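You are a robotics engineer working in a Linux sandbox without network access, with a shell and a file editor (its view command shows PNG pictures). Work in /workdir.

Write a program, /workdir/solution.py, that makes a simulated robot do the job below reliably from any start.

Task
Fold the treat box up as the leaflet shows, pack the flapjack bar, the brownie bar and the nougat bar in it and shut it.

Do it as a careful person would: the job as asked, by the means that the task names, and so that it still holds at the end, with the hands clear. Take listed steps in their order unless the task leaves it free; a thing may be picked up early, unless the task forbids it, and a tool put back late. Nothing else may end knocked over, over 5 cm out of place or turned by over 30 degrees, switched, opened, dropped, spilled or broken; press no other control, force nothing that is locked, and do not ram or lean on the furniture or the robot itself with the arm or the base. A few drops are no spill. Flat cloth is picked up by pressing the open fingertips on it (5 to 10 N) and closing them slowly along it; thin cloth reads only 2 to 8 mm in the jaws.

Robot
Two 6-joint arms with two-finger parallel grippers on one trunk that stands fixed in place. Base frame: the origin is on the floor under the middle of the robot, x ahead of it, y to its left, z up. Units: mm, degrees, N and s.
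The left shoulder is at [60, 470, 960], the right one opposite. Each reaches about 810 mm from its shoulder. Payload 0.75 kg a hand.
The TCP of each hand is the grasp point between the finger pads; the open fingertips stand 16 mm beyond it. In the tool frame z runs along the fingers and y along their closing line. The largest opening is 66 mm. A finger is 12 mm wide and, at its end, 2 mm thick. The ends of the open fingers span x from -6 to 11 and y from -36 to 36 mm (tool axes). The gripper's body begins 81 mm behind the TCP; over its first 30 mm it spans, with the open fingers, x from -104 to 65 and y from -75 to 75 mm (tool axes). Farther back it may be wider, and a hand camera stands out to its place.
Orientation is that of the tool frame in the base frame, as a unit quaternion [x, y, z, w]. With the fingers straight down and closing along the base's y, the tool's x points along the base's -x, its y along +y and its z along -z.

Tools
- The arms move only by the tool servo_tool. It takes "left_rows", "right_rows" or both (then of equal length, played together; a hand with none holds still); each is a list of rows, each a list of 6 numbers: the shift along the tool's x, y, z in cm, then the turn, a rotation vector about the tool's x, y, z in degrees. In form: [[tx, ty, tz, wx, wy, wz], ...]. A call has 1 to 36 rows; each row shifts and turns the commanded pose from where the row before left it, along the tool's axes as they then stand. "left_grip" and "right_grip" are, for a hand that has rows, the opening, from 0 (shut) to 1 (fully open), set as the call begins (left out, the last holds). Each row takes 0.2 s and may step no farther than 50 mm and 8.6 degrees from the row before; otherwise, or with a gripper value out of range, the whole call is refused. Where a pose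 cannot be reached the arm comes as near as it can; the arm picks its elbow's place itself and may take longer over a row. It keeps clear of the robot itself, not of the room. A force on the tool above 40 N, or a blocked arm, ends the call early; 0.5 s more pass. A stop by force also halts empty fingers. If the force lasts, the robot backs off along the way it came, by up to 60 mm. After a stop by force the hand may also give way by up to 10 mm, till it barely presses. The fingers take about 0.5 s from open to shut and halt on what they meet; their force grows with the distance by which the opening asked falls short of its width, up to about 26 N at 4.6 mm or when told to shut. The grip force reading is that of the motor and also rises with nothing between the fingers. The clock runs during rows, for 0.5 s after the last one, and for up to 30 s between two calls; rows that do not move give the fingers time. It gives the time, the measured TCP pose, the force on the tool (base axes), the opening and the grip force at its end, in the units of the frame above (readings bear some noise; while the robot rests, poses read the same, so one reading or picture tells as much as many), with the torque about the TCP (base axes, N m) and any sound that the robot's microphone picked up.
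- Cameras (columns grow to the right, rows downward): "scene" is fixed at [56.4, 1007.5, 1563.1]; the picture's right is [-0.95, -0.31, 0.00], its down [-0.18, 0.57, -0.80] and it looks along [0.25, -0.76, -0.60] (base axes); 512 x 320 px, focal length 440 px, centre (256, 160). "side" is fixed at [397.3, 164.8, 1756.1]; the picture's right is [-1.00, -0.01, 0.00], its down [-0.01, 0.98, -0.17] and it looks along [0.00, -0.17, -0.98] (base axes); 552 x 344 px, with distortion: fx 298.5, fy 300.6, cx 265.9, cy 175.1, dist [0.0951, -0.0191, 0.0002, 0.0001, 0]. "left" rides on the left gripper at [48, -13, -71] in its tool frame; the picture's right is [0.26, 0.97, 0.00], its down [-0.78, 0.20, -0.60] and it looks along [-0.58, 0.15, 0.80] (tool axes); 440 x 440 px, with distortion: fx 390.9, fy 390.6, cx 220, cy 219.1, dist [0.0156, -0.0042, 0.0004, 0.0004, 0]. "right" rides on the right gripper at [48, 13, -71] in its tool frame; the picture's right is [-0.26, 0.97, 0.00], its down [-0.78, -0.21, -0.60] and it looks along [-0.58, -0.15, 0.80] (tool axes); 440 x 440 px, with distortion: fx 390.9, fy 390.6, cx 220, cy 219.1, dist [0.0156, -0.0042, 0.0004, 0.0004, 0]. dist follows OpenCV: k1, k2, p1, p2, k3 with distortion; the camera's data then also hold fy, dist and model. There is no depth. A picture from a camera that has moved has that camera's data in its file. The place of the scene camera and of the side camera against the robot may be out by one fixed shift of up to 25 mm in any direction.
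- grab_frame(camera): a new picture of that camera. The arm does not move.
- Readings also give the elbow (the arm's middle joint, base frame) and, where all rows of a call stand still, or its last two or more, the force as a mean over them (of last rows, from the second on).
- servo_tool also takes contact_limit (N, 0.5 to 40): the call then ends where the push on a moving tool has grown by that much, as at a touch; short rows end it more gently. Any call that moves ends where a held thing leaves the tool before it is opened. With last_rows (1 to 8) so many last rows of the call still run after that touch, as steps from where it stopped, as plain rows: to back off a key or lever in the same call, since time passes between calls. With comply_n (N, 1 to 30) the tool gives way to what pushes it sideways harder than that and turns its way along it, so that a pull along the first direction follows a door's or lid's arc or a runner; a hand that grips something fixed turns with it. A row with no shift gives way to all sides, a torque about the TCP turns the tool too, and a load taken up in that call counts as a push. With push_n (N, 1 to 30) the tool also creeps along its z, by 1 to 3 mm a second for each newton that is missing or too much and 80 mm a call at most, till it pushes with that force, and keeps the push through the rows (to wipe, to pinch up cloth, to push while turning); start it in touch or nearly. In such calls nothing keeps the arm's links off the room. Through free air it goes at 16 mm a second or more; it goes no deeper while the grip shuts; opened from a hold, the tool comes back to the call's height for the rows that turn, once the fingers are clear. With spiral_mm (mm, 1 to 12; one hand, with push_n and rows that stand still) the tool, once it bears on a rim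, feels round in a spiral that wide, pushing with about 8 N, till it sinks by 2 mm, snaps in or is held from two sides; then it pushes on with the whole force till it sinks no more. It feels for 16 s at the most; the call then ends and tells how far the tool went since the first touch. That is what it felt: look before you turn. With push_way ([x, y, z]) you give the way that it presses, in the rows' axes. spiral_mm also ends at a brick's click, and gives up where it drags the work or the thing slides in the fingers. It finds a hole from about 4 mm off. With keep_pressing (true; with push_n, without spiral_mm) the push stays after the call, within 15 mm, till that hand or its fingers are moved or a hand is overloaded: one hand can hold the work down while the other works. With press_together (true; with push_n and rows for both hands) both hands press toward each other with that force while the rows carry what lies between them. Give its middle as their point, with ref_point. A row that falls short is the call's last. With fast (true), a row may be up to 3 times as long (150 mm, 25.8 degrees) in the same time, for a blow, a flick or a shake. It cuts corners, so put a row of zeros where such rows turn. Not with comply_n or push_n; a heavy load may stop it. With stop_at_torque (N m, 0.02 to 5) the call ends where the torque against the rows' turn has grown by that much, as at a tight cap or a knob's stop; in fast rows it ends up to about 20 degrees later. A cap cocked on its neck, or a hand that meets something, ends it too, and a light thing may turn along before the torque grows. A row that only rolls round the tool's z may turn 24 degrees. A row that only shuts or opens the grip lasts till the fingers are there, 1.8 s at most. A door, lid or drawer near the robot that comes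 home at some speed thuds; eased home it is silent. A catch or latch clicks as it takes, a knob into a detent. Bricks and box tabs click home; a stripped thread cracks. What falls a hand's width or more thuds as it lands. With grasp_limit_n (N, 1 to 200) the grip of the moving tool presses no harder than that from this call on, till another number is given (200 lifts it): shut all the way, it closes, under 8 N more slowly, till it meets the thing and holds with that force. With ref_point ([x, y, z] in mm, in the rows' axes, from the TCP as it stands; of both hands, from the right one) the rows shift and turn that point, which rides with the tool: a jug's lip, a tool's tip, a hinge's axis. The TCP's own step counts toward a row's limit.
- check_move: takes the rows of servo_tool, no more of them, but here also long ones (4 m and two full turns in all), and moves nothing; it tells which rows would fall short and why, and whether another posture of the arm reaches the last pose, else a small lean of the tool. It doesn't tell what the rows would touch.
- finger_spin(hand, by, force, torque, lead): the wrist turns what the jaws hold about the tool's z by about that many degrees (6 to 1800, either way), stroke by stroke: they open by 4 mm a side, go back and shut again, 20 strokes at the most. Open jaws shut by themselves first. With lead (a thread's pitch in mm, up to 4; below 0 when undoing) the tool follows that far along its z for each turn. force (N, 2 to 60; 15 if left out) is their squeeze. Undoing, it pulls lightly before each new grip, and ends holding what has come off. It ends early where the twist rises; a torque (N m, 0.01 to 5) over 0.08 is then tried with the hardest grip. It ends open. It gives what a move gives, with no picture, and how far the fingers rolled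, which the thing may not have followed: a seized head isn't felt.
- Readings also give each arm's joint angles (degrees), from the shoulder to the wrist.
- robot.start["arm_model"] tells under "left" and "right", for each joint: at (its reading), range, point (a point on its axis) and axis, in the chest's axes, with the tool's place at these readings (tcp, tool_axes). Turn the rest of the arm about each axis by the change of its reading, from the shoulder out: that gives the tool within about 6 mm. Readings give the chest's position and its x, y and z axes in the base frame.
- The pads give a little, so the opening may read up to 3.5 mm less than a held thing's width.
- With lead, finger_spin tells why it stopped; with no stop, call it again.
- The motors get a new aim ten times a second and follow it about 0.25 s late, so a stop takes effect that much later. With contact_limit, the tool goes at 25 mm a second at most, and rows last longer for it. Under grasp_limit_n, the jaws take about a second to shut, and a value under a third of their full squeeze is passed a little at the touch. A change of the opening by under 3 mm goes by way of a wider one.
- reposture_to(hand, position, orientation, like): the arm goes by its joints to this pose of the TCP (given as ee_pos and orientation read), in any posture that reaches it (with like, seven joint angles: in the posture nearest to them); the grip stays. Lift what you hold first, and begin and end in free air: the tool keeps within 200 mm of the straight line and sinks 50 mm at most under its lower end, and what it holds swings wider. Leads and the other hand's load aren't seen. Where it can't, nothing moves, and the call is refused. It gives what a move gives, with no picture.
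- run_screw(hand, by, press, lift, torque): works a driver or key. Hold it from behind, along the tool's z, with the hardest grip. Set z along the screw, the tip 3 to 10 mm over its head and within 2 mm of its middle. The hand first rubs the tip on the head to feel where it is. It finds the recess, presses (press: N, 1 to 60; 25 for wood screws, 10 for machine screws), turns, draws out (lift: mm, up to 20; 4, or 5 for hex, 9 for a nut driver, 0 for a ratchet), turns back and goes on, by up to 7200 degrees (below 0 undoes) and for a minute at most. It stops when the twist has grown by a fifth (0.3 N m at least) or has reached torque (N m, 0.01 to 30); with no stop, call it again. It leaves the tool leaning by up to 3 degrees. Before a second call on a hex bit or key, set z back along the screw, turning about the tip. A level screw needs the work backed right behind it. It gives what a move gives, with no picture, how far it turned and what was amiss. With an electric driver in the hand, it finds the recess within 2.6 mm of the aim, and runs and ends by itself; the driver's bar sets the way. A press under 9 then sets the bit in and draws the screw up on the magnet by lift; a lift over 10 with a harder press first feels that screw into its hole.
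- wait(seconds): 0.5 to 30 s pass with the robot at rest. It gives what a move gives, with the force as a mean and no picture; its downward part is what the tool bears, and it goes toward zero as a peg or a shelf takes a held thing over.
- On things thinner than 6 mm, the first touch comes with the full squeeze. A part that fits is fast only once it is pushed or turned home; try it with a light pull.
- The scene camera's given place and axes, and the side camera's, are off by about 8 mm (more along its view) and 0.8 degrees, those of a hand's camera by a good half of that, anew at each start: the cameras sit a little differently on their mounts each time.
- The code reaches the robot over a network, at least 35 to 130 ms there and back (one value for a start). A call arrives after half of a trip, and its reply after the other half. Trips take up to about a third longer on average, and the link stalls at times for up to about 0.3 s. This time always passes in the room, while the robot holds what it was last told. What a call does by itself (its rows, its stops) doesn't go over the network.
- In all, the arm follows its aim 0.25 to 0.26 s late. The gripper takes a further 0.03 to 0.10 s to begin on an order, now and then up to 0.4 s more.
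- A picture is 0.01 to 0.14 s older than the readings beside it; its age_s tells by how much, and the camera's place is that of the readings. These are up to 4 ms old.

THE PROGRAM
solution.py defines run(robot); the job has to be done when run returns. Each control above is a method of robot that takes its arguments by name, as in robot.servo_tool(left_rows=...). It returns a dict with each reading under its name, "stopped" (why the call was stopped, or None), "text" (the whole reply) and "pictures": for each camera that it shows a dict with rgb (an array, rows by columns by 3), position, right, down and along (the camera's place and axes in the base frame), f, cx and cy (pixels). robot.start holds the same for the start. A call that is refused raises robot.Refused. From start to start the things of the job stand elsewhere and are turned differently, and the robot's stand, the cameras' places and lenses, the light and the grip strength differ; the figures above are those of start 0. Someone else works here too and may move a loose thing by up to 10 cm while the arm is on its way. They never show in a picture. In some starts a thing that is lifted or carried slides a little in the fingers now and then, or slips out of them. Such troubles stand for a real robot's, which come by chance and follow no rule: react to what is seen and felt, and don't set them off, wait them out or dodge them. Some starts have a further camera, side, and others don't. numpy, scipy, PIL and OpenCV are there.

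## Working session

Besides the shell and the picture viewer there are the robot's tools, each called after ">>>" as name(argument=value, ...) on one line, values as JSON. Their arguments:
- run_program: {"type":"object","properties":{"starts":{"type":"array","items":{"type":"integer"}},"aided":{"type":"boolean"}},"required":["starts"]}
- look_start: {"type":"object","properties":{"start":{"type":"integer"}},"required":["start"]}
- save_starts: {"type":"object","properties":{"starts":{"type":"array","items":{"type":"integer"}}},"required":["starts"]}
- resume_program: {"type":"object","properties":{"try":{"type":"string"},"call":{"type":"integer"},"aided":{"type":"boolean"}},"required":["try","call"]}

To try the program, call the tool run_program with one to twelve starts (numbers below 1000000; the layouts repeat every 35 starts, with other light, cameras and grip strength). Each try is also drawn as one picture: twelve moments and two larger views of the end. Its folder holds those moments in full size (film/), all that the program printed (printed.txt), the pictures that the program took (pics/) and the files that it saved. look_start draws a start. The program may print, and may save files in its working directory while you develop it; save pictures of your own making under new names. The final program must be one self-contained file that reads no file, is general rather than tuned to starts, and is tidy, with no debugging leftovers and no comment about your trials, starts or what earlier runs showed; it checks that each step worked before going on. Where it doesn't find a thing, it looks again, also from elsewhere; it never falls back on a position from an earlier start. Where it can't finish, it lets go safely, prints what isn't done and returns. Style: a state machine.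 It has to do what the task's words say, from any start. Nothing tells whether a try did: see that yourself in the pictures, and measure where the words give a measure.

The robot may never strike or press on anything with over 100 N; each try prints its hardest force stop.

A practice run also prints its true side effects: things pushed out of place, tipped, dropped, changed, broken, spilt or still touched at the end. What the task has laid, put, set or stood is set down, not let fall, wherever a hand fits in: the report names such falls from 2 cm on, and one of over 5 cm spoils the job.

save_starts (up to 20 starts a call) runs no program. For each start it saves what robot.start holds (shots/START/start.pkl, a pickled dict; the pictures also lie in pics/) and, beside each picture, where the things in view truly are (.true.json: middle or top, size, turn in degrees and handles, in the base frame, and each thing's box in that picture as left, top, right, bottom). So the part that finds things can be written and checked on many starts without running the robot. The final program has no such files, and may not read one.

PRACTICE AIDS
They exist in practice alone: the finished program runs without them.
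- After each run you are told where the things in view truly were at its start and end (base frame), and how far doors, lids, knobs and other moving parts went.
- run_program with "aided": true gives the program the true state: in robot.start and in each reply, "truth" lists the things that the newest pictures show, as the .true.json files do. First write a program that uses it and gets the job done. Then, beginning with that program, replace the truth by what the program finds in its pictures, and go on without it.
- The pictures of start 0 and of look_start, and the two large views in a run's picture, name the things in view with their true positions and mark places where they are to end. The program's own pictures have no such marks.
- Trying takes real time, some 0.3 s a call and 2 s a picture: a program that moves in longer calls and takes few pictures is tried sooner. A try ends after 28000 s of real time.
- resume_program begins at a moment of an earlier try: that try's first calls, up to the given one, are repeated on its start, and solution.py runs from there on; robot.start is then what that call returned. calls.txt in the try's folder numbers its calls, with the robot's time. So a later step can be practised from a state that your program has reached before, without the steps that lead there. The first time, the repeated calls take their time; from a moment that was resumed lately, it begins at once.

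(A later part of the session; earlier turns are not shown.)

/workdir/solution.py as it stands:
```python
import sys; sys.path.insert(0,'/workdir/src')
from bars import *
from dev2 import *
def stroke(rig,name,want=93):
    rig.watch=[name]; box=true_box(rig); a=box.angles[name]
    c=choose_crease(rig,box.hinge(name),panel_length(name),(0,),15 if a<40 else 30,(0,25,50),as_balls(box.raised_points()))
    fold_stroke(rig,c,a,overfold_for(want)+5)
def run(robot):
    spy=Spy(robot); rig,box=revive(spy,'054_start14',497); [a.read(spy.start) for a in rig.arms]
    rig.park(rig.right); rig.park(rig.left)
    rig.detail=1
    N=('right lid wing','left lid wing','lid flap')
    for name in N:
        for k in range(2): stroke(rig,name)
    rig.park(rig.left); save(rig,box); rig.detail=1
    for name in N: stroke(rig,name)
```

```bash
cd /workdir && cat src/ears.py src/front.py src/lid.py src/bars.py
```

```text
from fold import *

# ---------------------------------------------------------------- one hand holds the box down, the other folds

HOLD = (0.0, 0.0, -25.0)


def choose_hold(rig, box, arm, spots, obstacles, swings=(0, 25, -25, 50, -50), shift=np.eye(4), clear=10.0):
    """The best pose, with its cost, in which the open fingertips can press on the card at one of the spots."""
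    toward, card = box.place[2] - 90 * np.sign(arm.shoulder[1]), box.raised_points()
    options = [(i / 20 + (swing / 90) ** 2 + (lean / 90) ** 2 + roll / 3600, spot, swing, lean, roll)
               for (i, spot), swing, lean, roll in product(enumerate(spots), swings, (10, 20, 28, 35, 42), (0, 180))]
    best, least = None, np.inf
    for cost, spot, swing, lean, roll in sorted(options):
        if cost >= least:
            break
        T = tip_pose(apply(box.pose, [*spot, CARD / 2]), leaning(toward + swing, lean, roll), 0, FULL_GAP)
        cost += rig.strain(arm, [lifted(T, 90), T, shift @ T], obstacles) + max(clear - finger_room(T, FULL_GAP, card), 0) ** 2 / 25
        if cost < least:
            best, least = T, cost
    return best, least


def choose_pair(rig, box, worker, ways, spots, obstacles, **choices):
    """Of some ways (cost, poses) for the working hand, the best one together with a hold for the other hand."""
    ranked = sorted(((cost + rig.strain(worker, poses[::3] + poses[-1:], obstacles), poses) for cost, poses in ways),
                    key=lambda way: way[0])
    best, least = None, np.inf
    for cost, poses in ranked[:8]:
        if cost >= least:
            break
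        taken = np.r_[as_balls(box.raised_points()), swept(worker, poses[::3] + poses[-1:])]
        hold, more = choose_hold(rig, box, rig.other(worker), spots, taken, **choices)
        if cost + more < least:
            best, least = (poses, hold), cost + more
    if best is None:
        raise Trouble('the two hands find no room at the box')
    return best


def hold_down(rig, arm, T, force=HOLD):
    rig.travel(arm, lifted(T, 55), FULL_GAP)
    rig.move(arm, T, step=14)
    rig.move(arm, force=force)


def let_go(rig, arm):
    rig.move(arm, arm.goal, arm.goal, lifted(arm.goal, 70))


def drag_box(rig, box, place):
    """Press on both ends of the box and slide it over the table."""
    begin, end = box.pose, frame([*place[:2], box.pose[2, 3]], rot_z(place[2]))
    holds = {}
    for arm, ys in ((rig.left, (205, 170, 110)), (rig.right, (-110, -50, -165, -10))):
        spots = [(x, y) for y in ys for x in (0, -40) if y > -80 or box.angles['front wall'] + box.angles['wall top'] < 6]
        holds[arm], _ = choose_hold(rig, box, arm, spots, as_balls(box.raised_points()), shift=end @ inverse(begin))
        if holds[arm] is None:
            raise Trouble('the %s hand cannot slide the box' % arm.name)
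    for arm in rig.arms:
        hold_down(rig, arm, holds[arm], (0, 0, -15))
    far, turn = gap_between(begin, end)
    shifts = [blend(begin, end, s) @ inverse(begin) for s in np.linspace(0, 1, int(max(far / 10, turn / 2)) + 2)]
    rig.play({arm: [(shift @ T, np.r_[4 * unit((shifts[-1] @ T - T)[:2, 3]), -15]) for shift in shifts] for arm, T in holds.items()})
    for arm in rig.arms:
        let_go(rig, arm)
    box.place = np.array(place, float)
    rig.note('dragged')


def ear_pose(hinge, angle, R, clear=0.0):
    """The shut fingers against the outer face of a standing ear, and whether it is their tips that touch it."""
    face = hinge @ frame(R=rot_y(angle))
    spot = apply(face, [-34, 0, -CARD / 2]) - [0, 0, 6]
    T = tip_pose(spot, R)
    corners = np.concatenate([finger_corners(side, 0, back) for back in (0, 30) for side in (1, -1)])
    ahead = (apply(T, corners) - spot) @ face[:3, 2]
    return frame(-face[:3, 2] * (clear + ahead.max())) @ T, ahead.argmax() < len(corners) / 2


def fold_ear(rig, box, name, top):
    """Sweep an ear inward, beyond where it is to stay. The holding hand keeps the side from tipping in."""
    worker = rig.right if 'front' in name else rig.left
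    hinge, angle = box.hinge(name), box.angles[name]
    x, y = np.sign(PANELS[name].hinge[:2, 3])
    ways = []
    for swing, lean, roll in product((-35, -10, 15, 40), (15, 28, 40), (0, 45, -45, 90, -90, 135, -135, 180)):
        R = leaning(box.place[2] - y * (90 - x * swing), lean, roll)
        poses, low = zip(*[ear_pose(hinge, a, R) for a in np.linspace(angle, top, 13)])
        ways.append(((lean / 80) ** 2 + abs(roll) / 2000 + 0.15 * low[-4:].count(False), [ear_pose(hinge, angle, R, 9)[0], *poses]))
    poses, hold = choose_pair(rig, box, worker, ways, [(44.5 * x, -y * far) for far in (30, 50, 10, 68)],
                              as_balls(box.raised_points()), swings=(0,), clear=-20)
    hold_down(rig, rig.other(worker), hold)
    rig.travel(worker, lifted(poses[0], 42), 0)
    if rig.move(worker, *poses, step=8):
        rig.wait(SET_TIME)
        rig.note('ear held', worker)
        rig.move(worker, *poses[:max(int(12 * (springs_back_to(top) - 20 - angle) / (top - angle)), 0) or None:-1])
    rig.move(worker, lifted(worker.goal, 60))
    let_go(rig, rig.other(worker))
    rig.note('ear released', worker)
from ears import *

# ---------------------------------------------------------------- the front wall
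# Stages of the inner fingertip: mm inward of the front crease, lean, gap, height; then N inward and N down.

LIFT = [(-112, -14, 0, -3, 0, 5), (-103, -14, 0, -3, 13, 4), (-101, -14, 0, 11, 13, 0), (-96, -18, 0, 24, 12, 1),
        (-88, -22, 0, 37, 9, 2), (-76, -25, 0, 49, 5, 1), (-62, -25, 0, 55, 0, 0), (-65, -27, 0, 24, 0, 0),
        (-53, -30, 0, 29, 4, -2), (-45, -33, 0, 40, 4, -2), (-34, -36, 0, 49, 4, -1)]
RAISE = [(-18, -40, 54, 57, 3, 0), (0, -40, 54, 61, 3, 0), (20, -40, 54, 63, 3, 0), (39, -40, 54, 59, 5, 3)]
PINCH = [(gap * np.cos(np.radians(lean)) - 2, lean, gap, 13 - gap * np.sin(np.radians(lean)), 3, 6)
         for lean, gap in ((-38, 54), (-25, 43), (-16, 33), (-8, 22), (0, 12))]


def roll_front(rig, box):
    """Sweep the front wall up and its inner wall over the ears, then pinch the two till the tabs click."""
    arm, hinge = rig.right, box.hinge('front wall')
    stages = LIFT + RAISE + PINCH
    ways = []
    for side, tilt in product((1, -1), (0, 10, -10, 20, -20)):
        crease = Crease(arm, hinge, 0, 0, side, (tilt, tilt))
        ways.append(((tilt / 25) ** 2, [crease.pose(*stage[:4]) for stage in stages]))
    poses, hold = choose_pair(rig, box, arm, ways, [(x, y) for y in (35, 50) for x in (0, -30, 30)], NOTHING)
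    hold_down(rig, rig.left, hold, (0, 0, -28))
    rig.travel(arm, lifted(poses[0], 15), 0)
    for T, (_, _, gap, _, inward, down) in zip(poses[:-4], stages):
        rig.work(arm, T, step=5, gap=gap, force=hinge[:3, :3] @ (inward, 0, -down))
        rig.note('stage %d' % gap, arm)
    rig.work(arm, *poses[-4:], turn=7, gap=0, grasp_limit_n=10, force=hinge[:3, :3] @ (2, 0, -4), still=2)
    rig.note('pinched', arm)
    seat_tabs(rig, hinge, poses[-1])
    rig.move(arm, gap=30, still=2)
    rig.note('opened', arm)
    rig.move(arm, lifted(arm.goal, 60))
    let_go(rig, rig.left)
    rig.note('front released', arm)


def seat_tabs(rig, hinge, upright):
    """Rocking the pinch lifts the tabs over the floor; a light pinch that slides down sets them in their slots."""
    arm, pivot = rig.right, hinge @ frame([6, 0, 14])
    back, level, ahead = [pivot @ frame(R=rot_y(rock)) @ inverse(pivot) @ upright for rock in (-14, -2, 3)]
    for _ in range(5):
        rig.work(arm, arm.goal, gap=0, grasp_limit_n=200, still=3)
        rig.work(arm, ahead, turn=3)
        rig.note('ahead', arm)
        rig.work(arm, back, turn=2, still=2)
        rig.note('back', arm)
        rig.work(arm, level, turn=3, still=1)
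        rig.note('level', arm)
        if arm.gap < 11:
            rig.work(arm, arm.goal, gap=0, grasp_limit_n=9, still=3)
            rig.note('light', arm)
            rig.work(arm, lifted(level, -5), step=2, force=(0, 0, -16), still=2)
            rig.note('down', arm)
        if rig.sounds.count('click') >= 2:
            return


def bear_on_front(rig, box, force, along=0.0):
    """Press on top of the front wall with the underside of the right hand's shut fingers."""
    arm, hinge = rig.right, box.hinge('front wall')
    T, = rig.easiest(arm, [(abs(tilt) / 30, [Crease(arm, hinge, 0, along, side, (tilt, tilt)).pose(24, -45, 0, 42)])
                           for side in (1, -1) for tilt in (0, 15, -15)])
    rig.travel(arm, lifted(T, 20), 0)
    rig.move(arm, T, step=5)
    rig.move(arm, force=(0, 0, -force), still=3)
from front import *

# ---------------------------------------------------------------- the back wall and the lid
# Stages of a sweep: the back wall's angle, the lid's angle, mm along the lid to the fingertip, the hand's lean.

SWEEP = [(46, 3, 138, -60), (55, 6, 135, -60), (60, 9, 95, -60), (68, 14, 55, -55), (85, 25, 55, -45),
         (90, 45, 55, -35), (90, 60, 55, -32)]
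TUCK_SPOT = 24.0            # mm down the flap to the fingertip that pushes it in


def on_lid(wall, bend, along, flap=0.0, down=0.0):
    """Distance inward from the back crease, and height, of a point on the outer face of the lid or its flap."""
    turns = np.radians(np.cumsum([wall, bend, flap, -90]))
    lengths = np.array([48.1, along, down, CARD / 2])
    return np.array([-lengths @ np.cos(turns), lengths @ np.sin(turns) - CARD / 2])


def easiest_run(rig, arm, hinge, stages):
    """The poses for a run of stages (mm inward of a crease, height, lean, gap)."""
    creases = [Crease(arm, hinge, 0, 0, side, (tilt, tilt)) for side in (1, -1) for tilt in (0, 12, -12, 25, -25)]
    return rig.easiest(arm, [((crease.tilts[0] / 30) ** 2, [crease.pose(inward, lean, gap, height) for inward, height, lean, gap in stages])
                             for crease in creases])


def sweep_stages(box, gap):
    """From behind the leaning lid, up along its outer face."""
    wall, bend = box.angles['back wall'], box.angles['lid']
    end = on_lid(wall, bend, 163)
    return [(*(end + [inward, -24]), -60, gap) for inward in (-45, 0)] + [
        (*on_lid(*stage[:3]), stage[3], gap) for stage in SWEEP if stage[0] + stage[1] > wall + bend]


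def lift_lid(rig, box, top=78.0):
    """Lift the lid by its flap, so that it stays off the table. The right hand goes on holding the box."""
    arm, hinge = rig.left, box.hinge('back wall')
    flap = box.hinge('lid flap') @ frame(R=rot_y(box.angles['lid flap'] - 90))
    turns = [hinge @ frame(R=rot_y(a)) @ inverse(hinge) for a in np.linspace(0, top - box.angles['back wall'], 10)]
    ways = []
    for side, tilt in product((1, -1), (0, 15, -15, 30, -30)):
        crease = Crease(arm, flap, 0, 0, side, (tilt, tilt))
        ways.append(((tilt / 40) ** 2, [turn @ crease.pose(0, -1.2 * i, 0, 14) for i, turn in enumerate(turns)]))
    poses, hold = choose_pair(rig, box, arm, ways, [(0, -10), (-20, -10), (0, -25)], NOTHING)
    hold_down(rig, rig.right, hold, (0, 0, -20))
    rig.travel(arm, poses[0] @ frame([0, 0, -35]), 36)
    rig.move(arm, poses[0], step=10)
    rig.move(arm, gap=0, still=3)
    rig.note('flap held', arm)
    if rig.work(arm, *poses, step=15):
        rig.wait(SET_TIME)
        rig.note('raised', arm)
        rig.work(arm, *poses[:4:-1], step=15)
    rig.move(arm, gap=FULL_GAP, still=2)
    rig.move(arm, arm.goal @ frame([0, 0, -50]))
    rig.note('back released', arm)


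def raise_back(rig, box):
    arm = rig.left
    poses = easiest_run(rig, arm, box.hinge('back wall'), sweep_stages(box, 0)[:-2])
    rig.travel(arm, poses[0], 0, TABLE + 220)
    if rig.move(arm, *poses, step=10):
        rig.wait(SET_TIME)
        rig.note('back up', arm)
    rig.move(arm, *poses[:2:-1], poses[0], step=15)
    rig.note('back left', arm)


def shut_lid(rig, box):
    left, right = rig.arms
    back, front = box.hinge('back wall'), box.hinge('front wall')
    flap = box.angles['lid flap']
    path = [(60, angle) for angle in np.linspace(flap, 110, 5)] + [(66, 110), (72, 110), (78, 110), (82, 110)]
    astride = [(46 * np.cos(np.radians(32)) - 1.5, 48 + 37.5 * np.tan(np.radians(90 - bend)), -32, 46) for bend, _ in path + [(90, 0)]]
    poses = easiest_run(rig, left, back, sweep_stages(box, FULL_GAP) + astride)
    sweep, astride = poses[:-len(astride)], poses[-len(astride):]
    spots = [on_lid(90, bend - 2, 163, angle, TUCK_SPOT) * [-1, 1] + [172 + 4 * (angle - flap) / (110 - flap), 2]
             for bend, angle in [(50, flap)] + path]
    stages = [(16, 47), (8, 58), (-22, 75), (-22, spots[0][1])] + spots
    bearing, *tuck = easiest_run(rig, right, front, [(*spot, -58, 0) for spot in stages])
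    rig.travel(right, lifted(bearing, 20), 0)
    rig.move(right, bearing, step=5)
    rig.move(right, force=(0, 0, -22))
    rig.travel(left, sweep[0], FULL_GAP, TABLE + 250)
    rig.move(left, *sweep, step=10)
    rig.note('lid up', left)
    rig.work(left, astride[0], gap=46, force=(0, 0, -4), step=3)
    rig.note('astride', left)
    rig.move(right)
    rig.move(right, *tuck[:4], step=10)
    rig.note('right out', right)
    for A, B, (_, angle) in zip(astride, tuck[4:], path):
        push = front[:3, 0] * (angle - flap) / 9
        rig.play({arm: [(blend(arm.goal, T, s), force) for s in (0.25, 0.5, 0.75, 1)]
                  for arm, T, force in ((left, A, left.force), (right, B, push))})
        rig.note('tuck', right)
        rig.note('    ', left)
    rig.robot.grab_frame(camera='scene')
    rig.move(right, tuck[1], step=6)
    rig.note('right out', left)
    rig.move(left, astride[-1], step=2, force=(0, 0, -15), still=2)
    rig.note('shut', left)
    rig.move(left, force=(0, 0, -25), still=2)
    rig.wait(SET_TIME)
    rig.note('pressed', left)
from lid import *

# ---------------------------------------------------------------- the bars

GENTLE = 4.5                # N of grip that leave no dent
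GRIP_HEIGHT = 7.5           # of the fingertips over a bar's underside


class Bar:
    """A bar in its wrapper. Its frame has x along it; its slot is its place in the box."""

    def __init__(self, name, colour, size, slot):
        self.name, self.colour, self.slot, self.place = name, colour, slot, None
        self.length, self.width, self.height = size
        face = grid_points(np.linspace(-0.48, 0.48, 8) * self.length, np.linspace(-0.46, 0.46, 4) * self.width)
        around = grid_points(np.linspace(-0.5, 0.5, 10) * (self.length + 22), np.linspace(-0.5, 0.5, 6) * (self.width + 22))
        around = around[(abs(around[:, 0]) > self.length / 2) | (abs(around[:, 1]) > self.width / 2)]
        self.shape = np.r_[face, face + [0, 0, self.height]], np.r_[around, around + [0, 0, self.height]]

    @property
    def points(self):
        return apply(on_table(self.place), self.shape[0])

    def find_in(self, pictures):
        self.place, match = search(pictures, self.colour, self.shape, [480, -40, 0], (260, 420, 90), (20, 20, 22.5))
        return match


def the_bars():
    return [Bar('flapjack bar', 'orange', (115, 42, 20), -57), Bar('brownie bar', 'purple', (90, 48, 21), 3),
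            Bar('nougat bar', 'blue', (105, 36, 19), 60)]
```

```bash
cd /workdir && cat src/picture.py src/edges.py
```

```text
from rig import *
from scipy.ndimage import gaussian_filter1d, map_coordinates
from scipy.optimize import least_squares

# ---------------------------------------------------------------- pictures

WRAPPERS = ('orange', 'purple', 'blue')


def camera_frame(data):
    axes = np.array([data['right'], data['down'], data['along']], float).T
    return frame(data['position'], Rot.from_matrix(axes).as_matrix())


def nudged(T, change):
    return T @ frame(change[:3], rot_vec(change[3:6]))


def on_table(place, height=0.0):
    return frame([place[0], place[1], TABLE + height], rot_z(place[2]))


class Picture:
    """A camera's picture, sorted into the colours of the things in the job."""

    def __init__(self, data, camera, cast=None):
        self.data, self.camera = data, camera
        self.focal = np.array([data['f'], data.get('fy', data['f'])])
        self.centre = np.array([data['cx'], data['cy']]) - 0.5
        self.dist = np.zeros(5) if data.get('dist') is None else np.asarray(data['dist'])
        red, green, blue = cv2.split(cv2.GaussianBlur(np.asarray(data['rgb'], np.float32), (0, 0), 1.0) + 6)
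        self.light = np.log((red + green + blue) / 3)
        self.warmth = (red - blue) / (red + blue + 8)
        self.tints = np.log(red / green), np.log(green / blue)
        self.dark, self.black = [self.light < np.percentile(self.light, 90) - by for by in (0.75, 1.1)]
        self.sort_colours(cast)

    def sort_colours(self, cast):
        bare, card = ((-0.03, 0.02), (0.2, 0.36)) if cast is None else cast
        a, b = [(self.tints[i] - bare[i]) / (card[i] - bare[i]) * usual for i, usual in enumerate((0.24, 0.35))]
        hue, depth = np.degrees(np.arctan2(b, a)), np.hypot(a, b)
        self.colours = {'orange': (hue > 25) & (hue < 65) & (a > 0.36), 'purple': (hue > -80) & (hue < -35) & (depth > 0.22),
                        'blue': (hue > -165) & (hue < -115) & (depth > 0.2), 'pink': (abs(hue) < 22) & (depth > 0.15) & ~self.dark,
                        'card': (hue > 42) & (hue < 72) & (depth > 0.22) & (a <= 0.36) & ~self.black,
                        'paper': (0.6 * a + 0.8 * b > 0.028) & (a > -0.03) & ~self.dark, 'table': (depth < 0.1) & ~self.dark}
        self.hidden = cv2.dilate(np.uint8(self.black | (self.dark & (depth < 0.1)) | self.colours['orange']), np.ones((5, 5)))

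    def project(self, points, camera=None):
        local = apply(inverse(self.camera if camera is None else camera), points)
        x, y = np.moveaxis(local[..., :2] / np.maximum(local[..., 2:], 1.0), -1, 0)
        k1, k2, p1, p2, k3 = self.dist
        r2 = np.minimum(x * x + y * y, 2)
        scale = 1 + r2 * (k1 + r2 * (k2 + r2 * k3))
        return np.stack([x * (scale + 2 * p1 * y + 2 * p2 * x) + p2 * r2,
                         y * (scale + 2 * p2 * x + 2 * p1 * y) + p1 * r2], -1) * self.focal + self.centre

    def scale_at(self, point):
        """Pixels to the millimetre."""
        return self.focal[0] / np.linalg.norm(self.camera[:3, 3] - point)

    def at(self, image, points):
        """The values of an image where some points show; 0 outside the picture."""
        column, row = np.moveaxis(np.rint(self.project(points)), -1, 0)
        inside = (row >= 0) & (row < image.shape[0]) & (column >= 0) & (column < image.shape[1])
        return image[(row * inside).astype(int), (column * inside).astype(int)] * inside

    def vote(self, colour):
        """1 where the colour shows, -1 where another does, and about 0 where an arm may be in the way."""
        shown = np.uint8(self.colours[colour])
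        if colour in WRAPPERS:
            for patch in cv2.findContours(cv2.medianBlur(shown, 3), cv2.RETR_EXTERNAL, cv2.CHAIN_APPROX_SIMPLE)[0]:
                cv2.fillConvexPoly(shown, cv2.convexHull(patch), 1)
        return cv2.blur(np.where(shown, 1, np.where(self.dark, -0.1, -1)).astype(np.float32), (3, 3))

    def tints_at(self, points):
        return np.transpose([self.at(tint, points[self.at(~self.dark, points)]) for tint in self.tints])

    def trace(self, kind, points, along, outward, reach):
        """Look across edges for what the picture shows of them: pixels, directions across and strengths (-1: hidden)."""
        middle = self.project(points)
        across = (self.project(points + along) - middle) @ [[0, -1], [1, 0]]
        across *= (np.sign(np.sum(across * (self.project(points + outward) - middle), 1))
                   / (np.linalg.norm(across, axis=1) + 1e-9))[:, None]
        offsets = np.arange(-reach - 7, reach + 7.1, 0.5)
        where = (middle[:, None] + offsets[:, None] * across[:, None]).transpose(2, 0, 1)[::-1]
        profile = map_coordinates(self.warmth if kind == 'outline' else self.light, where, order=1, cval=np.nan)
        if kind == 'crease':
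            strength = gaussian_filter1d(profile - profile[:, [len(offsets) // 2]], 4, order=2) / 0.0004
        else:
            slope = gaussian_filter1d(np.log(np.exp(profile) + 55) if kind == 'finger' else profile, 2, order=1)
            strength = {'outline': -slope / 0.008, 'shade': abs(slope) / 0.008, 'finger': slope / 0.02}[kind]
        in_sight = (map_coordinates(self.hidden, where, order=0, cval=1) == 0)[:, 14:-14] | (kind == 'finger')
        strength, offsets = np.nan_to_num(strength[:, 14:-14]) * in_sight, offsets[14:-14]
        peaks = (strength[:, 1:-1] >= strength[:, :-2]) & (strength[:, 1:-1] > strength[:, 2:]) & (strength[:, :-2] * strength[:, 2:] > 0)
        best = np.argmax(peaks * strength[:, 1:-1] / (1 + (offsets[1:-1] / reach) ** 2), 1)
        rows = np.arange(len(best))
        before, peak, after = [strength[rows, best + i] for i in range(3)]
        found = offsets[best + 1] + 0.25 * peaks[rows, best] * (before - after) / np.minimum(before - 2 * peak + after, -1e-9)
        return middle + found[:, None] * across, across, np.where(in_sight.all(1) | (peak > 1), peak * peaks[rows, best], -1)


def cast_of(pictures, points):
    """The tints of bare table and of card, judged at points of which a good share shows either."""
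    tints = np.concatenate([picture.tints_at(points) for picture in pictures])
    if len(tints) < 50:
        return None
    bands = np.array_split(tints[tints.sum(1).argsort()], 10)
    bare, card = np.median(bands[1], 0), np.median(bands[-2], 0)
    return (bare, card) if (card - bare).min() > 0.08 else None


def search(pictures, colour, shape, middle, spans, steps):
    """The place (x, y, turn) at which a shape (points on it, points around it) best matches a colour, and the match."""
    points = np.concatenate(shape)
    weights = np.repeat([1, -1], [len(part) for part in shape]) / len(points)
    votes, spans, steps = [picture.vote(colour) for picture in pictures], np.array(spans, float), np.array(steps, float)
    for _ in range(3):
        xs, ys, turns = [m + np.arange(-span, span + 1e-6, step) for m, span, step in zip(middle, spans, steps)]
        spots = grid_points(xs, ys) + [0, 0, TABLE]
        scores = np.array([np.mean([picture.at(vote, spots[:, None] + points @ rot_z(turn).T) @ weights
                                    for picture, vote in zip(pictures, votes)], 0) for turn in turns])
        turn, spot = np.unravel_index(scores.argmax(), scores.shape)
        middle, spans, steps = np.r_[spots[spot, :2], turns[turn]], steps * 4 / 3, steps / 3
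    return middle, scores.max()


def grid_points(xs, ys):
    return np.array(list(product(xs, ys, [0.0])))


def refine(misses, count, doubts, noise):
    """The change of some values that makes the misses (pixels) least, the weight of that evidence, and the misses left."""
    start = misses(np.zeros(count))
    slopes = np.array([(misses(step * 0.01) - start) / 0.01 for step in np.eye(count)]).T
    change = np.zeros(count)
    for _ in range(6):
        weighted = slopes.T / (noise ** 2 + (start + slopes @ change) ** 2)
        change = -np.linalg.solve(weighted @ slopes + np.diag(np.asarray(doubts, float) ** -2), weighted @ start)
    return change, weighted @ slopes, start + slopes @ change
from picture import *

# ---------------------------------------------------------------- the box in pictures

def blank_map():
    """The number (from 1) of the panel at each square millimetre of the flat blank."""
    numbers = np.zeros((1000, 1000), np.uint8)
    for number, panel in enumerate(PANELS.values()):
        cv2.fillPoly(numbers, [np.int32(np.rint(panel.outline[:, :2] + 500))], number + 1)
    return numbers


def panel_at(points):
    column, row = np.moveaxis(np.clip(np.rint(points[..., :2] + 500), 0, 999).astype(int), -1, 0)
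    return BLANK_MAP[row, column]


def blank_edges(step=5.0):
    """Rows of: panel, whether on its crease, a point on its edge, the direction along it and the direction out."""
    rows = []
    for number, (name, panel) in enumerate(PANELS.items()):
        children = [i + 1 for i, other in enumerate(PANELS.values()) if other.parent == name]
        for a, b in zip(panel.outline, np.roll(panel.outline, -1, 0)):
            along, count = unit(b - a), int(np.linalg.norm(b - a) / step)
            outward = np.cross(along, [0, 0, 1])
            for point in np.linspace(a, b, 2 * count + 1)[1::2]:
                if panel_at(point + 2 * outward) not in children:
                    on_crease = panel.parent is not None and abs(apply(inverse(panel.hinge), point)[0]) < 0.1
                    rows.append([number, on_crease, *point, *along, *outward])
    return np.array(rows)


BLANK_MAP = blank_map()
BLANK_EDGES = blank_edges()
NEAR_BLANK = grid_points(np.arange(-420, 420, 20.0), np.arange(-420, 480, 20.0)) @ rot_z(20)


def shape_of(inside):
    """Of the points near the blank, those inside a figure and those just around it."""
    return NEAR_BLANK[inside], NEAR_BLANK[~inside & (cdist(NEAR_BLANK, NEAR_BLANK[inside]).min(1) < 30)]


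BLANK_SHAPE = shape_of(panel_at(NEAR_BLANK) > 0)


def hits_card(frames, eye, points, within=np.inf):
    """Whether the lines of sight to some points meet the card, up to so many times their length."""
    hit = np.zeros(len(points), bool)
    for number, T in enumerate(frames):
        start, ways = apply(inverse(T), eye), (points - eye) @ T[:3, :3]
        share = -start[2] / (ways[:, 2] + 1e-9)
        hit |= (share > 0) & (share < within) & (panel_at(start + share[:, None] * ways) == number + 1)
    return hit


def frames_of(box):
    return np.array(list(panel_frames(box.pose, box.angles).values()))


def trace_box(picture, box, reach, kinds, panels=PANELS):
    """The box's edges as found near where they should show: panel, point on it, pixel, direction across, strength, kind."""
    frames, eye = frames_of(box), picture.camera[:3, 3]
    edges = BLANK_EDGES[np.array([name in panels for name in PANELS])[BLANK_EDGES[:, 0].astype(int)]]
    panel, on_crease = edges[:, 0].astype(int), edges[:, 1] > 0
    turns = frames[panel, :3, :3]
    points, along, outward = [np.einsum('nij,nj->ni', turns, edges[:, i:i + 3]) for i in (2, 5, 8)]
    points += frames[panel, :3, 3]
    sight, normal = points - eye, turns[:, :, 2]
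    far = np.linalg.norm(sight, axis=1)
    aside = np.cross(along, sight)
    aside *= (np.sign(np.sum(aside * outward, 1)) / np.linalg.norm(aside, axis=1))[:, None]
    clear = ~hits_card(frames, eye, points + aside * (3 + 3 * far / picture.focal[0])[:, None])
    flat = np.array([name in WIDE_CREASES and abs(box.angles[name]) < 4 for name in PANELS])[panel]
    folded = np.array([name in CREASES and abs(box.angles[name]) > 25 for name in PANELS])[panel]
    facing = np.where(on_crease, -np.sum(normal * sight, 1), np.sum(normal * aside, 1))
    offset = CARD / 2 * np.where((on_crease & clear)[:, None], aside, normal * np.sign(facing)[:, None])
    seen = ~hits_card(frames, eye, points + offset, 1 - 6 / far)
    sorts = {'outline': clear, 'crease': on_crease & flat & ~clear,
             'shade': ~clear & np.where(on_crease, folded, points[:, 2] > TABLE + 10)}
    found = []
    for kind in kinds:
        use = np.flatnonzero(seen & sorts[kind])
        pixels, across, strength = picture.trace(kind, (points + offset)[use], along[use], aside[use], reach)
        local = edges[use, 2:5] + np.einsum('nji,nj->ni', turns[use], offset[use])
        found.append(np.c_[panel[use], local, pixels, across, strength, np.full(len(use), kind == 'shade')][strength >= 0])
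    return np.concatenate(found)


WIDE_CREASES = [name for name in CREASES if name not in ('front wall', 'wall top', 'inner wall')]


def edge_misses(picture, camera, frames, found):
    T = frames[found[:, 0].astype(int)]
    points = np.einsum('nij,nj->ni', T[:, :3, :3], found[:, 1:4]) + T[:, :3, 3]
    return np.sum((picture.project(points, camera) - found[:, 4:6]) * found[:, 6:8], 1)


def place_camera(picture, box, roughly_known):
    """Put a picture's camera where the flat blank shows it to be. Gives the weight of that evidence, or None."""
    if roughly_known:
        seeming, _ = search([picture], 'card', BLANK_SHAPE, box.place, (60, 60, 9), (12, 12, 3))
        picture.camera = box.pose @ inverse(on_table(seeming, CARD / 2)) @ picture.camera
    frames, scale = frames_of(box), picture.scale_at(box.pose[:3, 3])
    for reach in np.maximum(np.array([16, 10] * roughly_known + [7, 4, 4]) * min(scale, 1.1), 2.5):
        found = trace_box(picture, box, reach, ['outline'] + ['crease'] * bool(reach < 8 and scale > 0.7))
        found = found[found[:, 8] > 1]
        if len(found) < 50:
            return None
        change, weight, left = refine(lambda x: edge_misses(picture, nudged(picture.camera, x), frames, found),
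                                      6, [10, 10, 10, 2, 2, 2], reach / 5)
        picture.camera = nudged(picture.camera, change)
    picture.report = (len(found), np.median(np.abs(left)))
    return weight if np.median(np.abs(left)) < 0.6 else None


def agreement(pictures, box, panels=PANELS):
    """How many points of the box's edges show where they should, and how many should."""
    frames, shown, due = frames_of(box), 0.0, 1e-6
    for picture in pictures:
        found = trace_box(picture, box, 4, ('outline', 'shade'), panels)
        worth = np.where(found[:, 9] > 0, 0.5, 1)
        shown += worth @ ((found[:, 8] > 1) * np.exp(-(edge_misses(picture, picture.camera, frames, found) / 2.5) ** 2))
        due += worth.sum()
    return shown, due


def fit_box(pictures, box, doubts, reaches):
    """Refine the box's place, and the angles that are in doubt, by its edges."""
    def changed(change):
        return box.but(box.place + change[:3], {name: box.angles[name] + by for name, by in zip(doubts, change[3:])})

    def misses(change):
        frames = frames_of(changed(change))
        return np.concatenate([edge_misses(picture, picture.camera, frames, rows) * (rows[:, 8] > 1) / (1 + rows[:, 9])
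                               for picture, rows in zip(pictures, found)])

    scales = [picture.scale_at(box.pose[:3, 3]) for picture in pictures]
    for reach in reaches:
        found = [trace_box(picture, box, max(reach * scale, 2.5), ['outline'] + ['shade', 'crease'][:(reach < 7) * (1 + (scale > 0.7))])
                 for picture, scale in zip(pictures, scales)]
        box = changed(refine(misses, 3 + len(doubts), [10, 10, 3, *doubts.values()], reach / 5)[0])
    return box


def track_box(pictures, box, loose):
    """The box as the pictures show it: a little elsewhere, and each loose group of panels at one of some angles."""
    shadow = hits_card(frames_of(box), pictures[0].camera[:3, 3], apply(box.pose, NEAR_BLANK))
    place, _ = search(pictures[:1], 'card', shape_of(shadow), box.place, (48, 48, 9), (12, 12, 3))
    box = max((fit_box(pictures, guess, {}, (12, 8, 5)) for guess in (box, box.but(place))), key=lambda b: agreement(pictures, b)[0])
    for group in loose:
        moving = [name for name in PANELS if any(name in carried_by(first) for first in group)]
        box = max((box.but(box.place, dict(zip(group, angles))) for angles in product(*group.values())),
                  key=lambda b: np.dot(agreement(pictures, b, moving), (1, -0.3)))
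    doubts = {name: 1.0 for name in CREASES if box.angles[name] > 10}
    return fit_box(pictures, box, {**doubts, **{name: 8.0 for group in loose for name in group}}, (5, 4, 3))


def fingertip_edges():
    """Points on the open fingers' outline, with the directions along and out of it (tool frame)."""
    rows = []
    for s in (1, -1):
        rows += [[x, s * 33, 16, 1, 0, 0, 0, -s, 1] for x in np.linspace(0.6, 6.4, 8)]
        for corner, along, outward, length in (([-1.3, s * 33, 16], [-0.352, s * 0.096, -1], [-1, -s, 0], 24),
                                               ([8.4, s * 35.5, 16], [0.212, s * 0.409, -1], [1, 0, 0], 12)):
            rows += [[*(corner + back * np.array(along)), *along, *outward] for back in np.linspace(2, length, 10)]
    return np.split(np.array(rows), 3, axis=1)


def place_on_hand(picture):
    """Put a picture's camera where the open fingers show it to be on the hand. Gives the weight of that evidence."""
    points, along, outward = fingertip_edges()
    for reach in (60, 40, 25, 15, 8, 4, 3):
        pixels, across, strength = picture.trace('finger', points, along, outward, reach)
        change, weight, left = refine(lambda x: np.sum((picture.project(points, nudged(picture.camera, x)) - pixels) * across, 1)
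                                      * (strength > 1), 6, [4, 4, 4, *[0.05 if reach > 10 else 0.2] * 3], reach / 4)
        picture.camera = nudged(picture.camera, change)
    picture.report = np.mean((strength > 1) & (np.abs(left) < 0.7))
    return weight if np.mean((strength > 1) & (np.abs(left) < 0.7)) > 0.7 else None
```

```bash
cd /workdir && cat src/eyes.py src/dev2.py; cat runs/054_start14/solution.py; cat o.sh
```

```text
from edges import *

# ---------------------------------------------------------------- looking

ERROR_SIZES = np.array([5, 5, 2, 1, 0.5, 0.5, 2.5, 2, 2, 4, 4, 6, 0.4, 0.4, 0.4])
WORKTOP = grid_points(np.arange(270, 580, 10), np.arange(-200, 450, 10)) + [0, 0, TABLE]


def leaflet_shape(width=424.0, height=304.0, step=19.0):
    points = grid_points(np.arange(-1.5 * step, height + 2 * step, step), np.arange(-12.5, 13) * step)
    inside = (abs(points[:, 0] - height / 2) < height / 2) & (abs(points[:, 1]) < width / 2)
    points = np.where(points[:, :1] < 0, points, points @ rot_y(60))
    return points[inside], points[~inside]


def blank_and_table(box):
    return apply(box.pose, np.r_[BLANK_SHAPE[0][::3], BLANK_SHAPE[1]])


def bearing(arm, point):
    return np.degrees(np.arctan2(point[1] - arm.shoulder[1], point[0] - arm.shoulder[0]))


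class Eyes:
    """The cameras: where they sit (those of the hands in the tool frame) and how they tint things."""

    def __init__(self, rig):
        self.rig, self.casts, self.overviews = rig, {}, []
        self.cameras = {name: camera_frame(data) for name, data in rig.robot.start['pictures'].items()}
        self.fixed = [name for name in ('scene', 'side') if name in self.cameras]
        for arm in rig.arms:
            self.cameras[arm.name] = inverse(arm.pose) @ self.cameras[arm.name]

    def hand_camera(self, arm, q, errors):
        return arm.chain(q, errors)[0] @ nudged(self.cameras[arm.name], errors[9:])

    def grab(self, name, camera):
        return Picture(self.rig.robot.grab_frame(camera=name)['pictures'][name], camera, self.casts.get(name))

    def from_hand(self, arm):
        return self.grab(arm.name, self.hand_camera(arm, arm.q, arm.errors))

    def from_afar(self):
        return [self.grab(name, self.cameras[name]) for name in self.fixed]

    def viewpoints(self, arm, target, distance):
        """Poses in which a hand's camera looks down at a target, each with its line of sight."""
        mount = self.cameras[arm.name]
        for swing, lean, roll in product((-40, -20, 0, 20, 40), (5, 20, 33, 45), range(-135, 181, 45)):
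            R = leaning(bearing(arm, target) + swing, lean, roll)
            sight = R @ mount[:3, :3] @ unit([0, -0.12, 1])
            if sight[2] < -0.62:
                yield frame(target - distance * sight - R @ mount[:3, 3], R), sight

    def look_at(self, arm, target, distance=370.0, height=CRUISE):
        """A picture from a hand over the target."""
        T, = self.rig.easiest(arm, [(8 * sight[0] ** 2 + 2 * sight[1] ** 2, [T]) for T, sight in self.viewpoints(arm, target, distance)])
        self.rig.park(self.rig.other(arm), height)
        self.rig.travel(arm, T, FULL_GAP, height)
        return self.from_hand(arm)

    def find_blank(self, box):
        """Find the flat blank with the fixed cameras."""
        pictures = self.from_afar()
        for name, picture in zip(self.fixed, pictures):
            self.learn_cast(name, [picture], WORKTOP)
        box.place, match = max((search(pictures, 'card', BLANK_SHAPE, [420, 60, turn], (200, 320, 90), (20, 20, 10))
                                for turn in (0, 180)), key=lambda found: found[1])
        return match > 0.4

    def place_fixed_cameras(self, box):
        """Set the fixed cameras right by the flat blank, and find the leaflet."""
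        for name, picture in zip(self.fixed, self.from_afar()):
            if place_camera(picture, box, True) is not None:
                self.cameras[name] = picture.camera
                self.learn_cast(name, [picture], blank_and_table(box))
        self.overviews = self.from_afar()
        place, _ = search(self.overviews, 'paper', leaflet_shape(), [650, 100, 0], (120, 255, 40), (15, 15, 8))
        self.rig.leaflet = apply(on_table(place), leaflet_shape()[0])

    def varied_views(self, arm, box, count):
        """Joint angles for views of the blank in postures that differ as much as they can."""
        poses = [T for along, distance in ((-60, 300), (40, 400), (190, 300))
                 for T, _ in self.viewpoints(arm, apply(box.pose, [0, along, 0]), distance)]
        poses = [T for T in poses if apply(T, TIP)[2] > TABLE + 110 and self.rig.strain(arm, [T], as_balls(self.rig.leaflet, 45)) < 0.1]
        if len(poses) < count:
            raise Trouble('the %s hand cannot get a view of the blank' % arm.name)
        joints = np.array([arm.joints_for(T) for T in poses]) * [3, 2, 1.5, 1, 1.5, 0.5]
        chosen = [cdist(joints, [joints.mean(0)]).argmin()]
        while len(chosen) < count:
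            chosen.append(cdist(joints, joints[chosen]).min(1).argmax())
        return [arm.joints_for(poses[i]) for i in sorted(chosen, key=lambda i: joints[i, 5])]

    def calibrate(self, box):
        """Learn the arms' errors and the blank's true place from views of the blank. Tells whether the views agree."""
        views = []
        for arm in self.rig.arms:
            for q in self.varied_views(arm, box, 10):
                self.rig.travel(arm, arm.chain(q)[0], FULL_GAP)
                self.rig.wait(0.5)
                views.append((arm, arm.q, self.from_hand(arm)))
            self.rig.park(arm)
        return self.fit_views(box, views)

    def fit_views(self, box, views):
        first, on_hand = box.place.copy(), []
        for arm in self.rig.arms:
            self.learn_cast(arm.name, [picture for by, _, picture in views if by is arm], blank_and_table(box))
        for arm, q, picture in views[::2]:
            picture.camera = self.cameras[arm.name]
            weight = place_on_hand(picture)
            if weight is not None:
                on_hand.append((arm, None, picture.camera, whitening(weight, 1.0, 1.0)))
        for turn in range(3):
            sightings = []
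            for arm, q, picture in views:
                picture.camera = self.hand_camera(arm, q, arm.errors)
                weight = place_camera(picture, box, turn == 0)
                if weight is not None:
                    sightings.append((arm, q, inverse(box.pose) @ picture.camera, whitening(weight, 0.4, 0.08)))
            for noise in (60, 15, 3)[turn:]:
                misses = self.adjust(box, first, sightings + on_hand, noise)
        for arm in self.rig.arms:
            self.learn_cast(arm.name, [picture for by, _, picture in views if by is arm], blank_and_table(box))
        self.rig.note('misses %s' % np.round(misses, 1))
        return all(sum(miss < 7 and by is arm for miss, (by, *_) in zip(misses, sightings)) >= 8 for arm in self.rig.arms)

    def learn_cast(self, name, pictures, points):
        self.casts[name] = cast_of(pictures, points) or self.casts.get(name)
        for picture in pictures:
            picture.sort_colours(self.casts[name])

    def adjust(self, box, first, sightings, noise):
        """Fit the errors and the blank's place to where the cameras were sighted. Gives how ill each sighting fits."""
        arms = self.rig.arms

        def misses(change):
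            errors = {arm: arm.errors + part for arm, part in zip(arms, change[:30].reshape(2, 15))}
            place, rows = box.place + change[30:], []
            for arm, q, seen, weight in sightings:
                miss = inverse(seen) @ (nudged(self.cameras[arm.name], errors[arm][9:]) if q is None else
                                        inverse(on_table(place, CARD / 2)) @ self.hand_camera(arm, q, errors[arm]))
                rows.append(weight @ np.r_[miss[:3, 3], np.degrees(miss[[2, 0, 1], [1, 2, 0]])])
            return np.concatenate(rows + [errors[arm] / ERROR_SIZES for arm in arms] + [(place - first) / [25, 25, 2]])

        change, _, left = refine(misses, 33, np.full(33, 1000.0), noise)
        box.place = box.place + change[30:]
        for arm, part in zip(arms, change[:30].reshape(2, 15)):
            arm.errors = arm.errors + part
            arm.goal = arm.chain(arm.goal_q)[0]
        return np.linalg.norm(left[:6 * len(sightings)].reshape(-1, 6), axis=1)


def whitening(weight, shift, turn):
    """What scales a camera's miss to its usual size, given the weight of the evidence and a least doubt."""
    return np.linalg.inv(np.linalg.cholesky(np.linalg.inv(weight + 0.01 * np.eye(6)) + np.diag(np.repeat([shift, turn], 3) ** 2)))
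"dev harness: logging, truth, checkpoints"
import pickle,copy,time,traceback,os
from rig import *
np.set_printoptions(suppress=True,linewidth=200,precision=1)
SH={'left side':'L','right side':'R','left front ear':'LF','right front ear':'RF','left back ear':'LB','right back ear':'RB','front wall':'F','wall top':'T','inner wall':'I','back wall':'B','lid':'lid','left lid wing':'LW','right lid wing':'RW','lid flap':'flap'}
class Spy:
    def __init__(s,robot):
        s.robot=robot; s.start=robot.start; s.Refused=robot.Refused; s.n=0; s.T={}; s.f=open('out.txt','w'); s.last=s.start; s.upd(s.start)
    def upd(s,r):
        s.seen={t['name']:t for t in r.get('truth',[])}; s.T.update(s.seen)
    def p(s,*a): print(*a,file=s.f,flush=True)
    def __getattr__(s,name):
        f=getattr(s.robot,name)
        def g(**k):
            r=f(**k); s.n+=1; s.upd(r)
            if name!='grab_frame':
                s.last=r
                extra=[l for l in r['text'].split('\n') if not l.startswith(('left_','right_','left joints allow','right joints allow','chest','clock','stops so'))]
                extra=[l for l in extra if name!='wait' or 'stop' in l or 'back' in l or 'ound' in l or 'click' in l]
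                if extra: s.p('   !!',s.n,extra)
            return r
        return g
    def state(s,names=None):
        t=s.seen.get('treat box')
        return ('%s %d%s '%([int(v) for v in t['centre'][:2]],t['yaw'],' tilt%s'%t['tilt'] if t['tilt'] else '') if t else '')+' '.join('%s=%.0f'%(v,s.seen['treat box '+k]['now']) for k,v in SH.items() if 'treat box '+k in s.seen and (abs(s.seen['treat box '+k]['now'])>1.5 if names is None else k in names))
def note(rig,tag,arm=None):
    s=rig.robot
    if isinstance(tag,tuple):
        if not getattr(rig,'detail',0): return
        t=true_box(rig,None); c=copy.copy(tag[1]); c.hinge=t.hinge(rig.watch[0])
        return s.p(s.n,'stage %.0f lean %.0f gap %.0f'%tag[2:],'-> %.0f'%t.angles[rig.watch[0]],'g %.0f/%.0f'%(arm.gap,arm.squeeze),'anchor',np.round(tag[1].anchor_now()[0]),c.anchor_now()[::2],round(arm.force[2]),np.round(s.last[arm.name+'_ft_force']).astype(int))
    s.p(s.n,tag,*(['e',apply(arm.pose,TIP)-apply(arm.goal,TIP),'g %.1f/%.0f'%(arm.gap,arm.squeeze),'F',np.round(s.last[arm.name+'_ft_force']).astype(int)] if arm else []),s.state(getattr(rig,'watch',None)))
Rig.note=note
def truth_box(spy,box,cam='side'):
    from scipy.optimize import least_squares
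    if cam:
        spy.grab_frame(camera=cam)
    for k in SH:
        if 'treat box '+k in spy.T: box.angles[k]=spy.T['treat box '+k]['now']
    t=spy.T['treat box']; x0=np.array([*t['centre'][:2],t['yaw']])
    def res(x):
        box.place=x; F=panel_frames(box.pose,box.angles)
        return np.concatenate([(x-x0)*(1 if 'treat box' in spy.seen else .01)]+[apply(F[k],(PANELS[k].outline.min(0)+PANELS[k].outline.max(0))/2)[:2]-spy.seen['treat box '+k]['centre'][:2] for k in SH if 'treat box '+k in spy.seen])
    box.place=least_squares(res,x0,loss='cauchy').x
def save(rig,*things):
    r=rig.robot; rig.robot=None; pickle.dump((rig,things),open('state%d.pkl'%r.n,'wb')); rig.robot=r; r.p('## checkpoint',r.n)
def load(spy,run,n):
    rig,things=pickle.load(open('/workdir/runs/%s/state%d.pkl'%(run,n),'rb')); rig.robot=spy; spy.n=n; return (rig,*things)
CAL={27:([-8.25,2.32,-1.28,1.26,-.4,.22,-3.65,-2.28,-2.0],[4.61,-2.75,-1.19,-.36,-.18,-.02,1.74,.9,1.7]),4:([-6.03,-1.29,-1.7,.92,-.24,-.1,-2.32,-1.01,-1.9],[-2.84,.27,-.04,.84,.24,-.2,-2.62,-.82,.2])}

def recentre(rig,box,place,drag):
    truth_box(rig.robot,box); d=box.place-place
    if np.hypot(*d[:2])>14 or abs(d[2])>5: drag(rig,box,place); truth_box(rig.robot,box)

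def gauge(spy,box):
    "remember the transform from truth to the calibrated frame"
    t=Box(); truth_box(spy,t); return box.pose@inverse(t.pose)
def true_box(rig,cam='side'):
    t=Box(); truth_box(rig.robot,t,cam); T=rig.G@t.pose
    t.place=np.r_[T[:2,3],np.degrees(np.arctan2(T[1,0],T[0,0]))]; return t
def record(rig,tag,pictures,casts,**more):
    pickle.dump(dict(tag=tag,pics=[(p.data,p.camera,c) for p,c in zip(pictures,casts)],**more),open('look%d.pkl'%rig.robot.n,'wb'))
def revive(spy,run,n,now=None):
    rig,*things=load(spy,run,n)
    if now:
        spy.n=now
        for a in rig.arms: a.read(spy.start); a.restart()
    return (rig,*things)
import sys; sys.path.insert(0,'/workdir/src')
from bars import *
from dev2 import *
def run(robot):
    spy=Spy(robot); rig=Rig(spy); box=Box(); eyes=Eyes(rig); rig.watch=[]
    for a in rig.arms: rig.park(a)
    eyes.find_blank(box); eyes.place_fixed_cameras(box)
    spy.p(eyes.calibrate(box),box.place,time.process_time()); eyes.place_fixed_cameras(box)
    rig.G=gauge(spy,box)
    def look(arm,y,*loose,height=CRUISE,distance=370):
        ps=[eyes.look_at(arm,apply(box.pose,[0,y,0]),distance,height)]+eyes.from_afar(); t=true_box(rig,None)
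        record(rig,loose,ps,[eyes.casts[n] for n in [arm.name]+eyes.fixed],before=box,truth=t)
        t0=time.process_time(); b=track_box(ps[:2],box,loose)
        spy.p(spy.n,'LOOK',b.place-t.place,{SH[k]:(round(t.angles[k]),round(b.angles[k])) for k in SH if abs(b.angles[k]-t.angles[k])>2.5 or any(k in g for g in loose)},np.round(agreement(ps[:2],b)),'%.1fs'%(time.process_time()-t0))
        box.place,box.angles=t.place,t.angles
    P=np.array([405,66,0.]); R=range(0,121,4)
    def centre(arm,y):
        d=box.place-P
        if np.hypot(*d[:2])>14 or abs(d[2])>5: drag_box(rig,box,P); look(arm,y)
    def panels(todo):
      for name,spots,want,y in todo:
        rig.watch=[name]
        for k in range(5):
            centre(rig.left,y); a=box.angles[name]
            if a>=want-5: break
            c=choose_crease(rig,box.hinge(name),panel_length(name),spots,15 if a<40 else 30,(0,25,50),as_balls(box.raised_points()))
            rig.park(rig.other(c.arm))
            spy.p('==',name,c.arm.name,c.along,c.side,c.tilts)
            fold_stroke(rig,c,a,overfold_for(want)+5)
            look(c.arm,y,{name:R})
      save(rig,box); rig.watch=None
    panels([('right side',(0,60,-60),87,0),('left side',(0,60,-60),87,0)])
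    for name in ('left back ear','right back ear','left front ear','right front ear'):
        for a in rig.arms: rig.park(a)
        fold_ear(rig,box,name,overfold_for(88)+(6 if 'back' in name else 0))
        look(rig.left if 'back' in name else rig.right,30 if 'back' in name else -30,{name:R})
    save(rig,box)
    for name in ('right side','left side'):
        rig.watch=[name]; a=box.angles[name]
        c=choose_crease(rig,box.hinge(name),panel_length(name),(0,30,-30),38,(5,25,40),as_balls(box.raised_points()))
        rig.park(rig.other(c.arm))
        fold_stroke(rig,c,a,95); look(c.arm,0,{name:R})
    centre(rig.right,-80); look(rig.right,-80); save(rig,box)
    rig.watch=['front wall','wall top','inner wall','left side','right side','left front ear','right front ear']
    rig.park(rig.right); roll_front(rig,box)
    FR={k:(30,50,70,90) for k in ('front wall','wall top','inner wall')}
    look(rig.right,-60,FR)
    if rig.sounds.count('click')>=2:
        bear_on_front(rig,box,22); let_go(rig,rig.right); rig.note('clicked'); look(rig.right,-60)
    save(rig,box)
    panels([('right lid wing',(0,30),93,215),('left lid wing',(0,),93,215),('lid flap',(0,50,-50),55,270)])
    BL={'back wall':range(10,91,5),'lid':range(0,61,15)}
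    rig.park(rig.left); lift_lid(rig,box); let_go(rig,rig.right); look(rig.right,60,BL,height=TABLE+240,distance=430)
#!/bin/bash
# compact view of a run's log: o.sh RUN PATTERN [LINES] [keep e/F]
if [ -z "$4" ]; then X='s/ e \[[^]]*\]//; s/ F \[[^]]*\]//;'; fi
sed -E "s/  */ /g; $X s/; the commanded pose.*//; s/ \(the readings are.*//; s/the force on the tool passed its limit at/force/" runs/$1*/out.txt | grep -E "${2:-.}" | cut -c1-170 | head -${3:-50}
```

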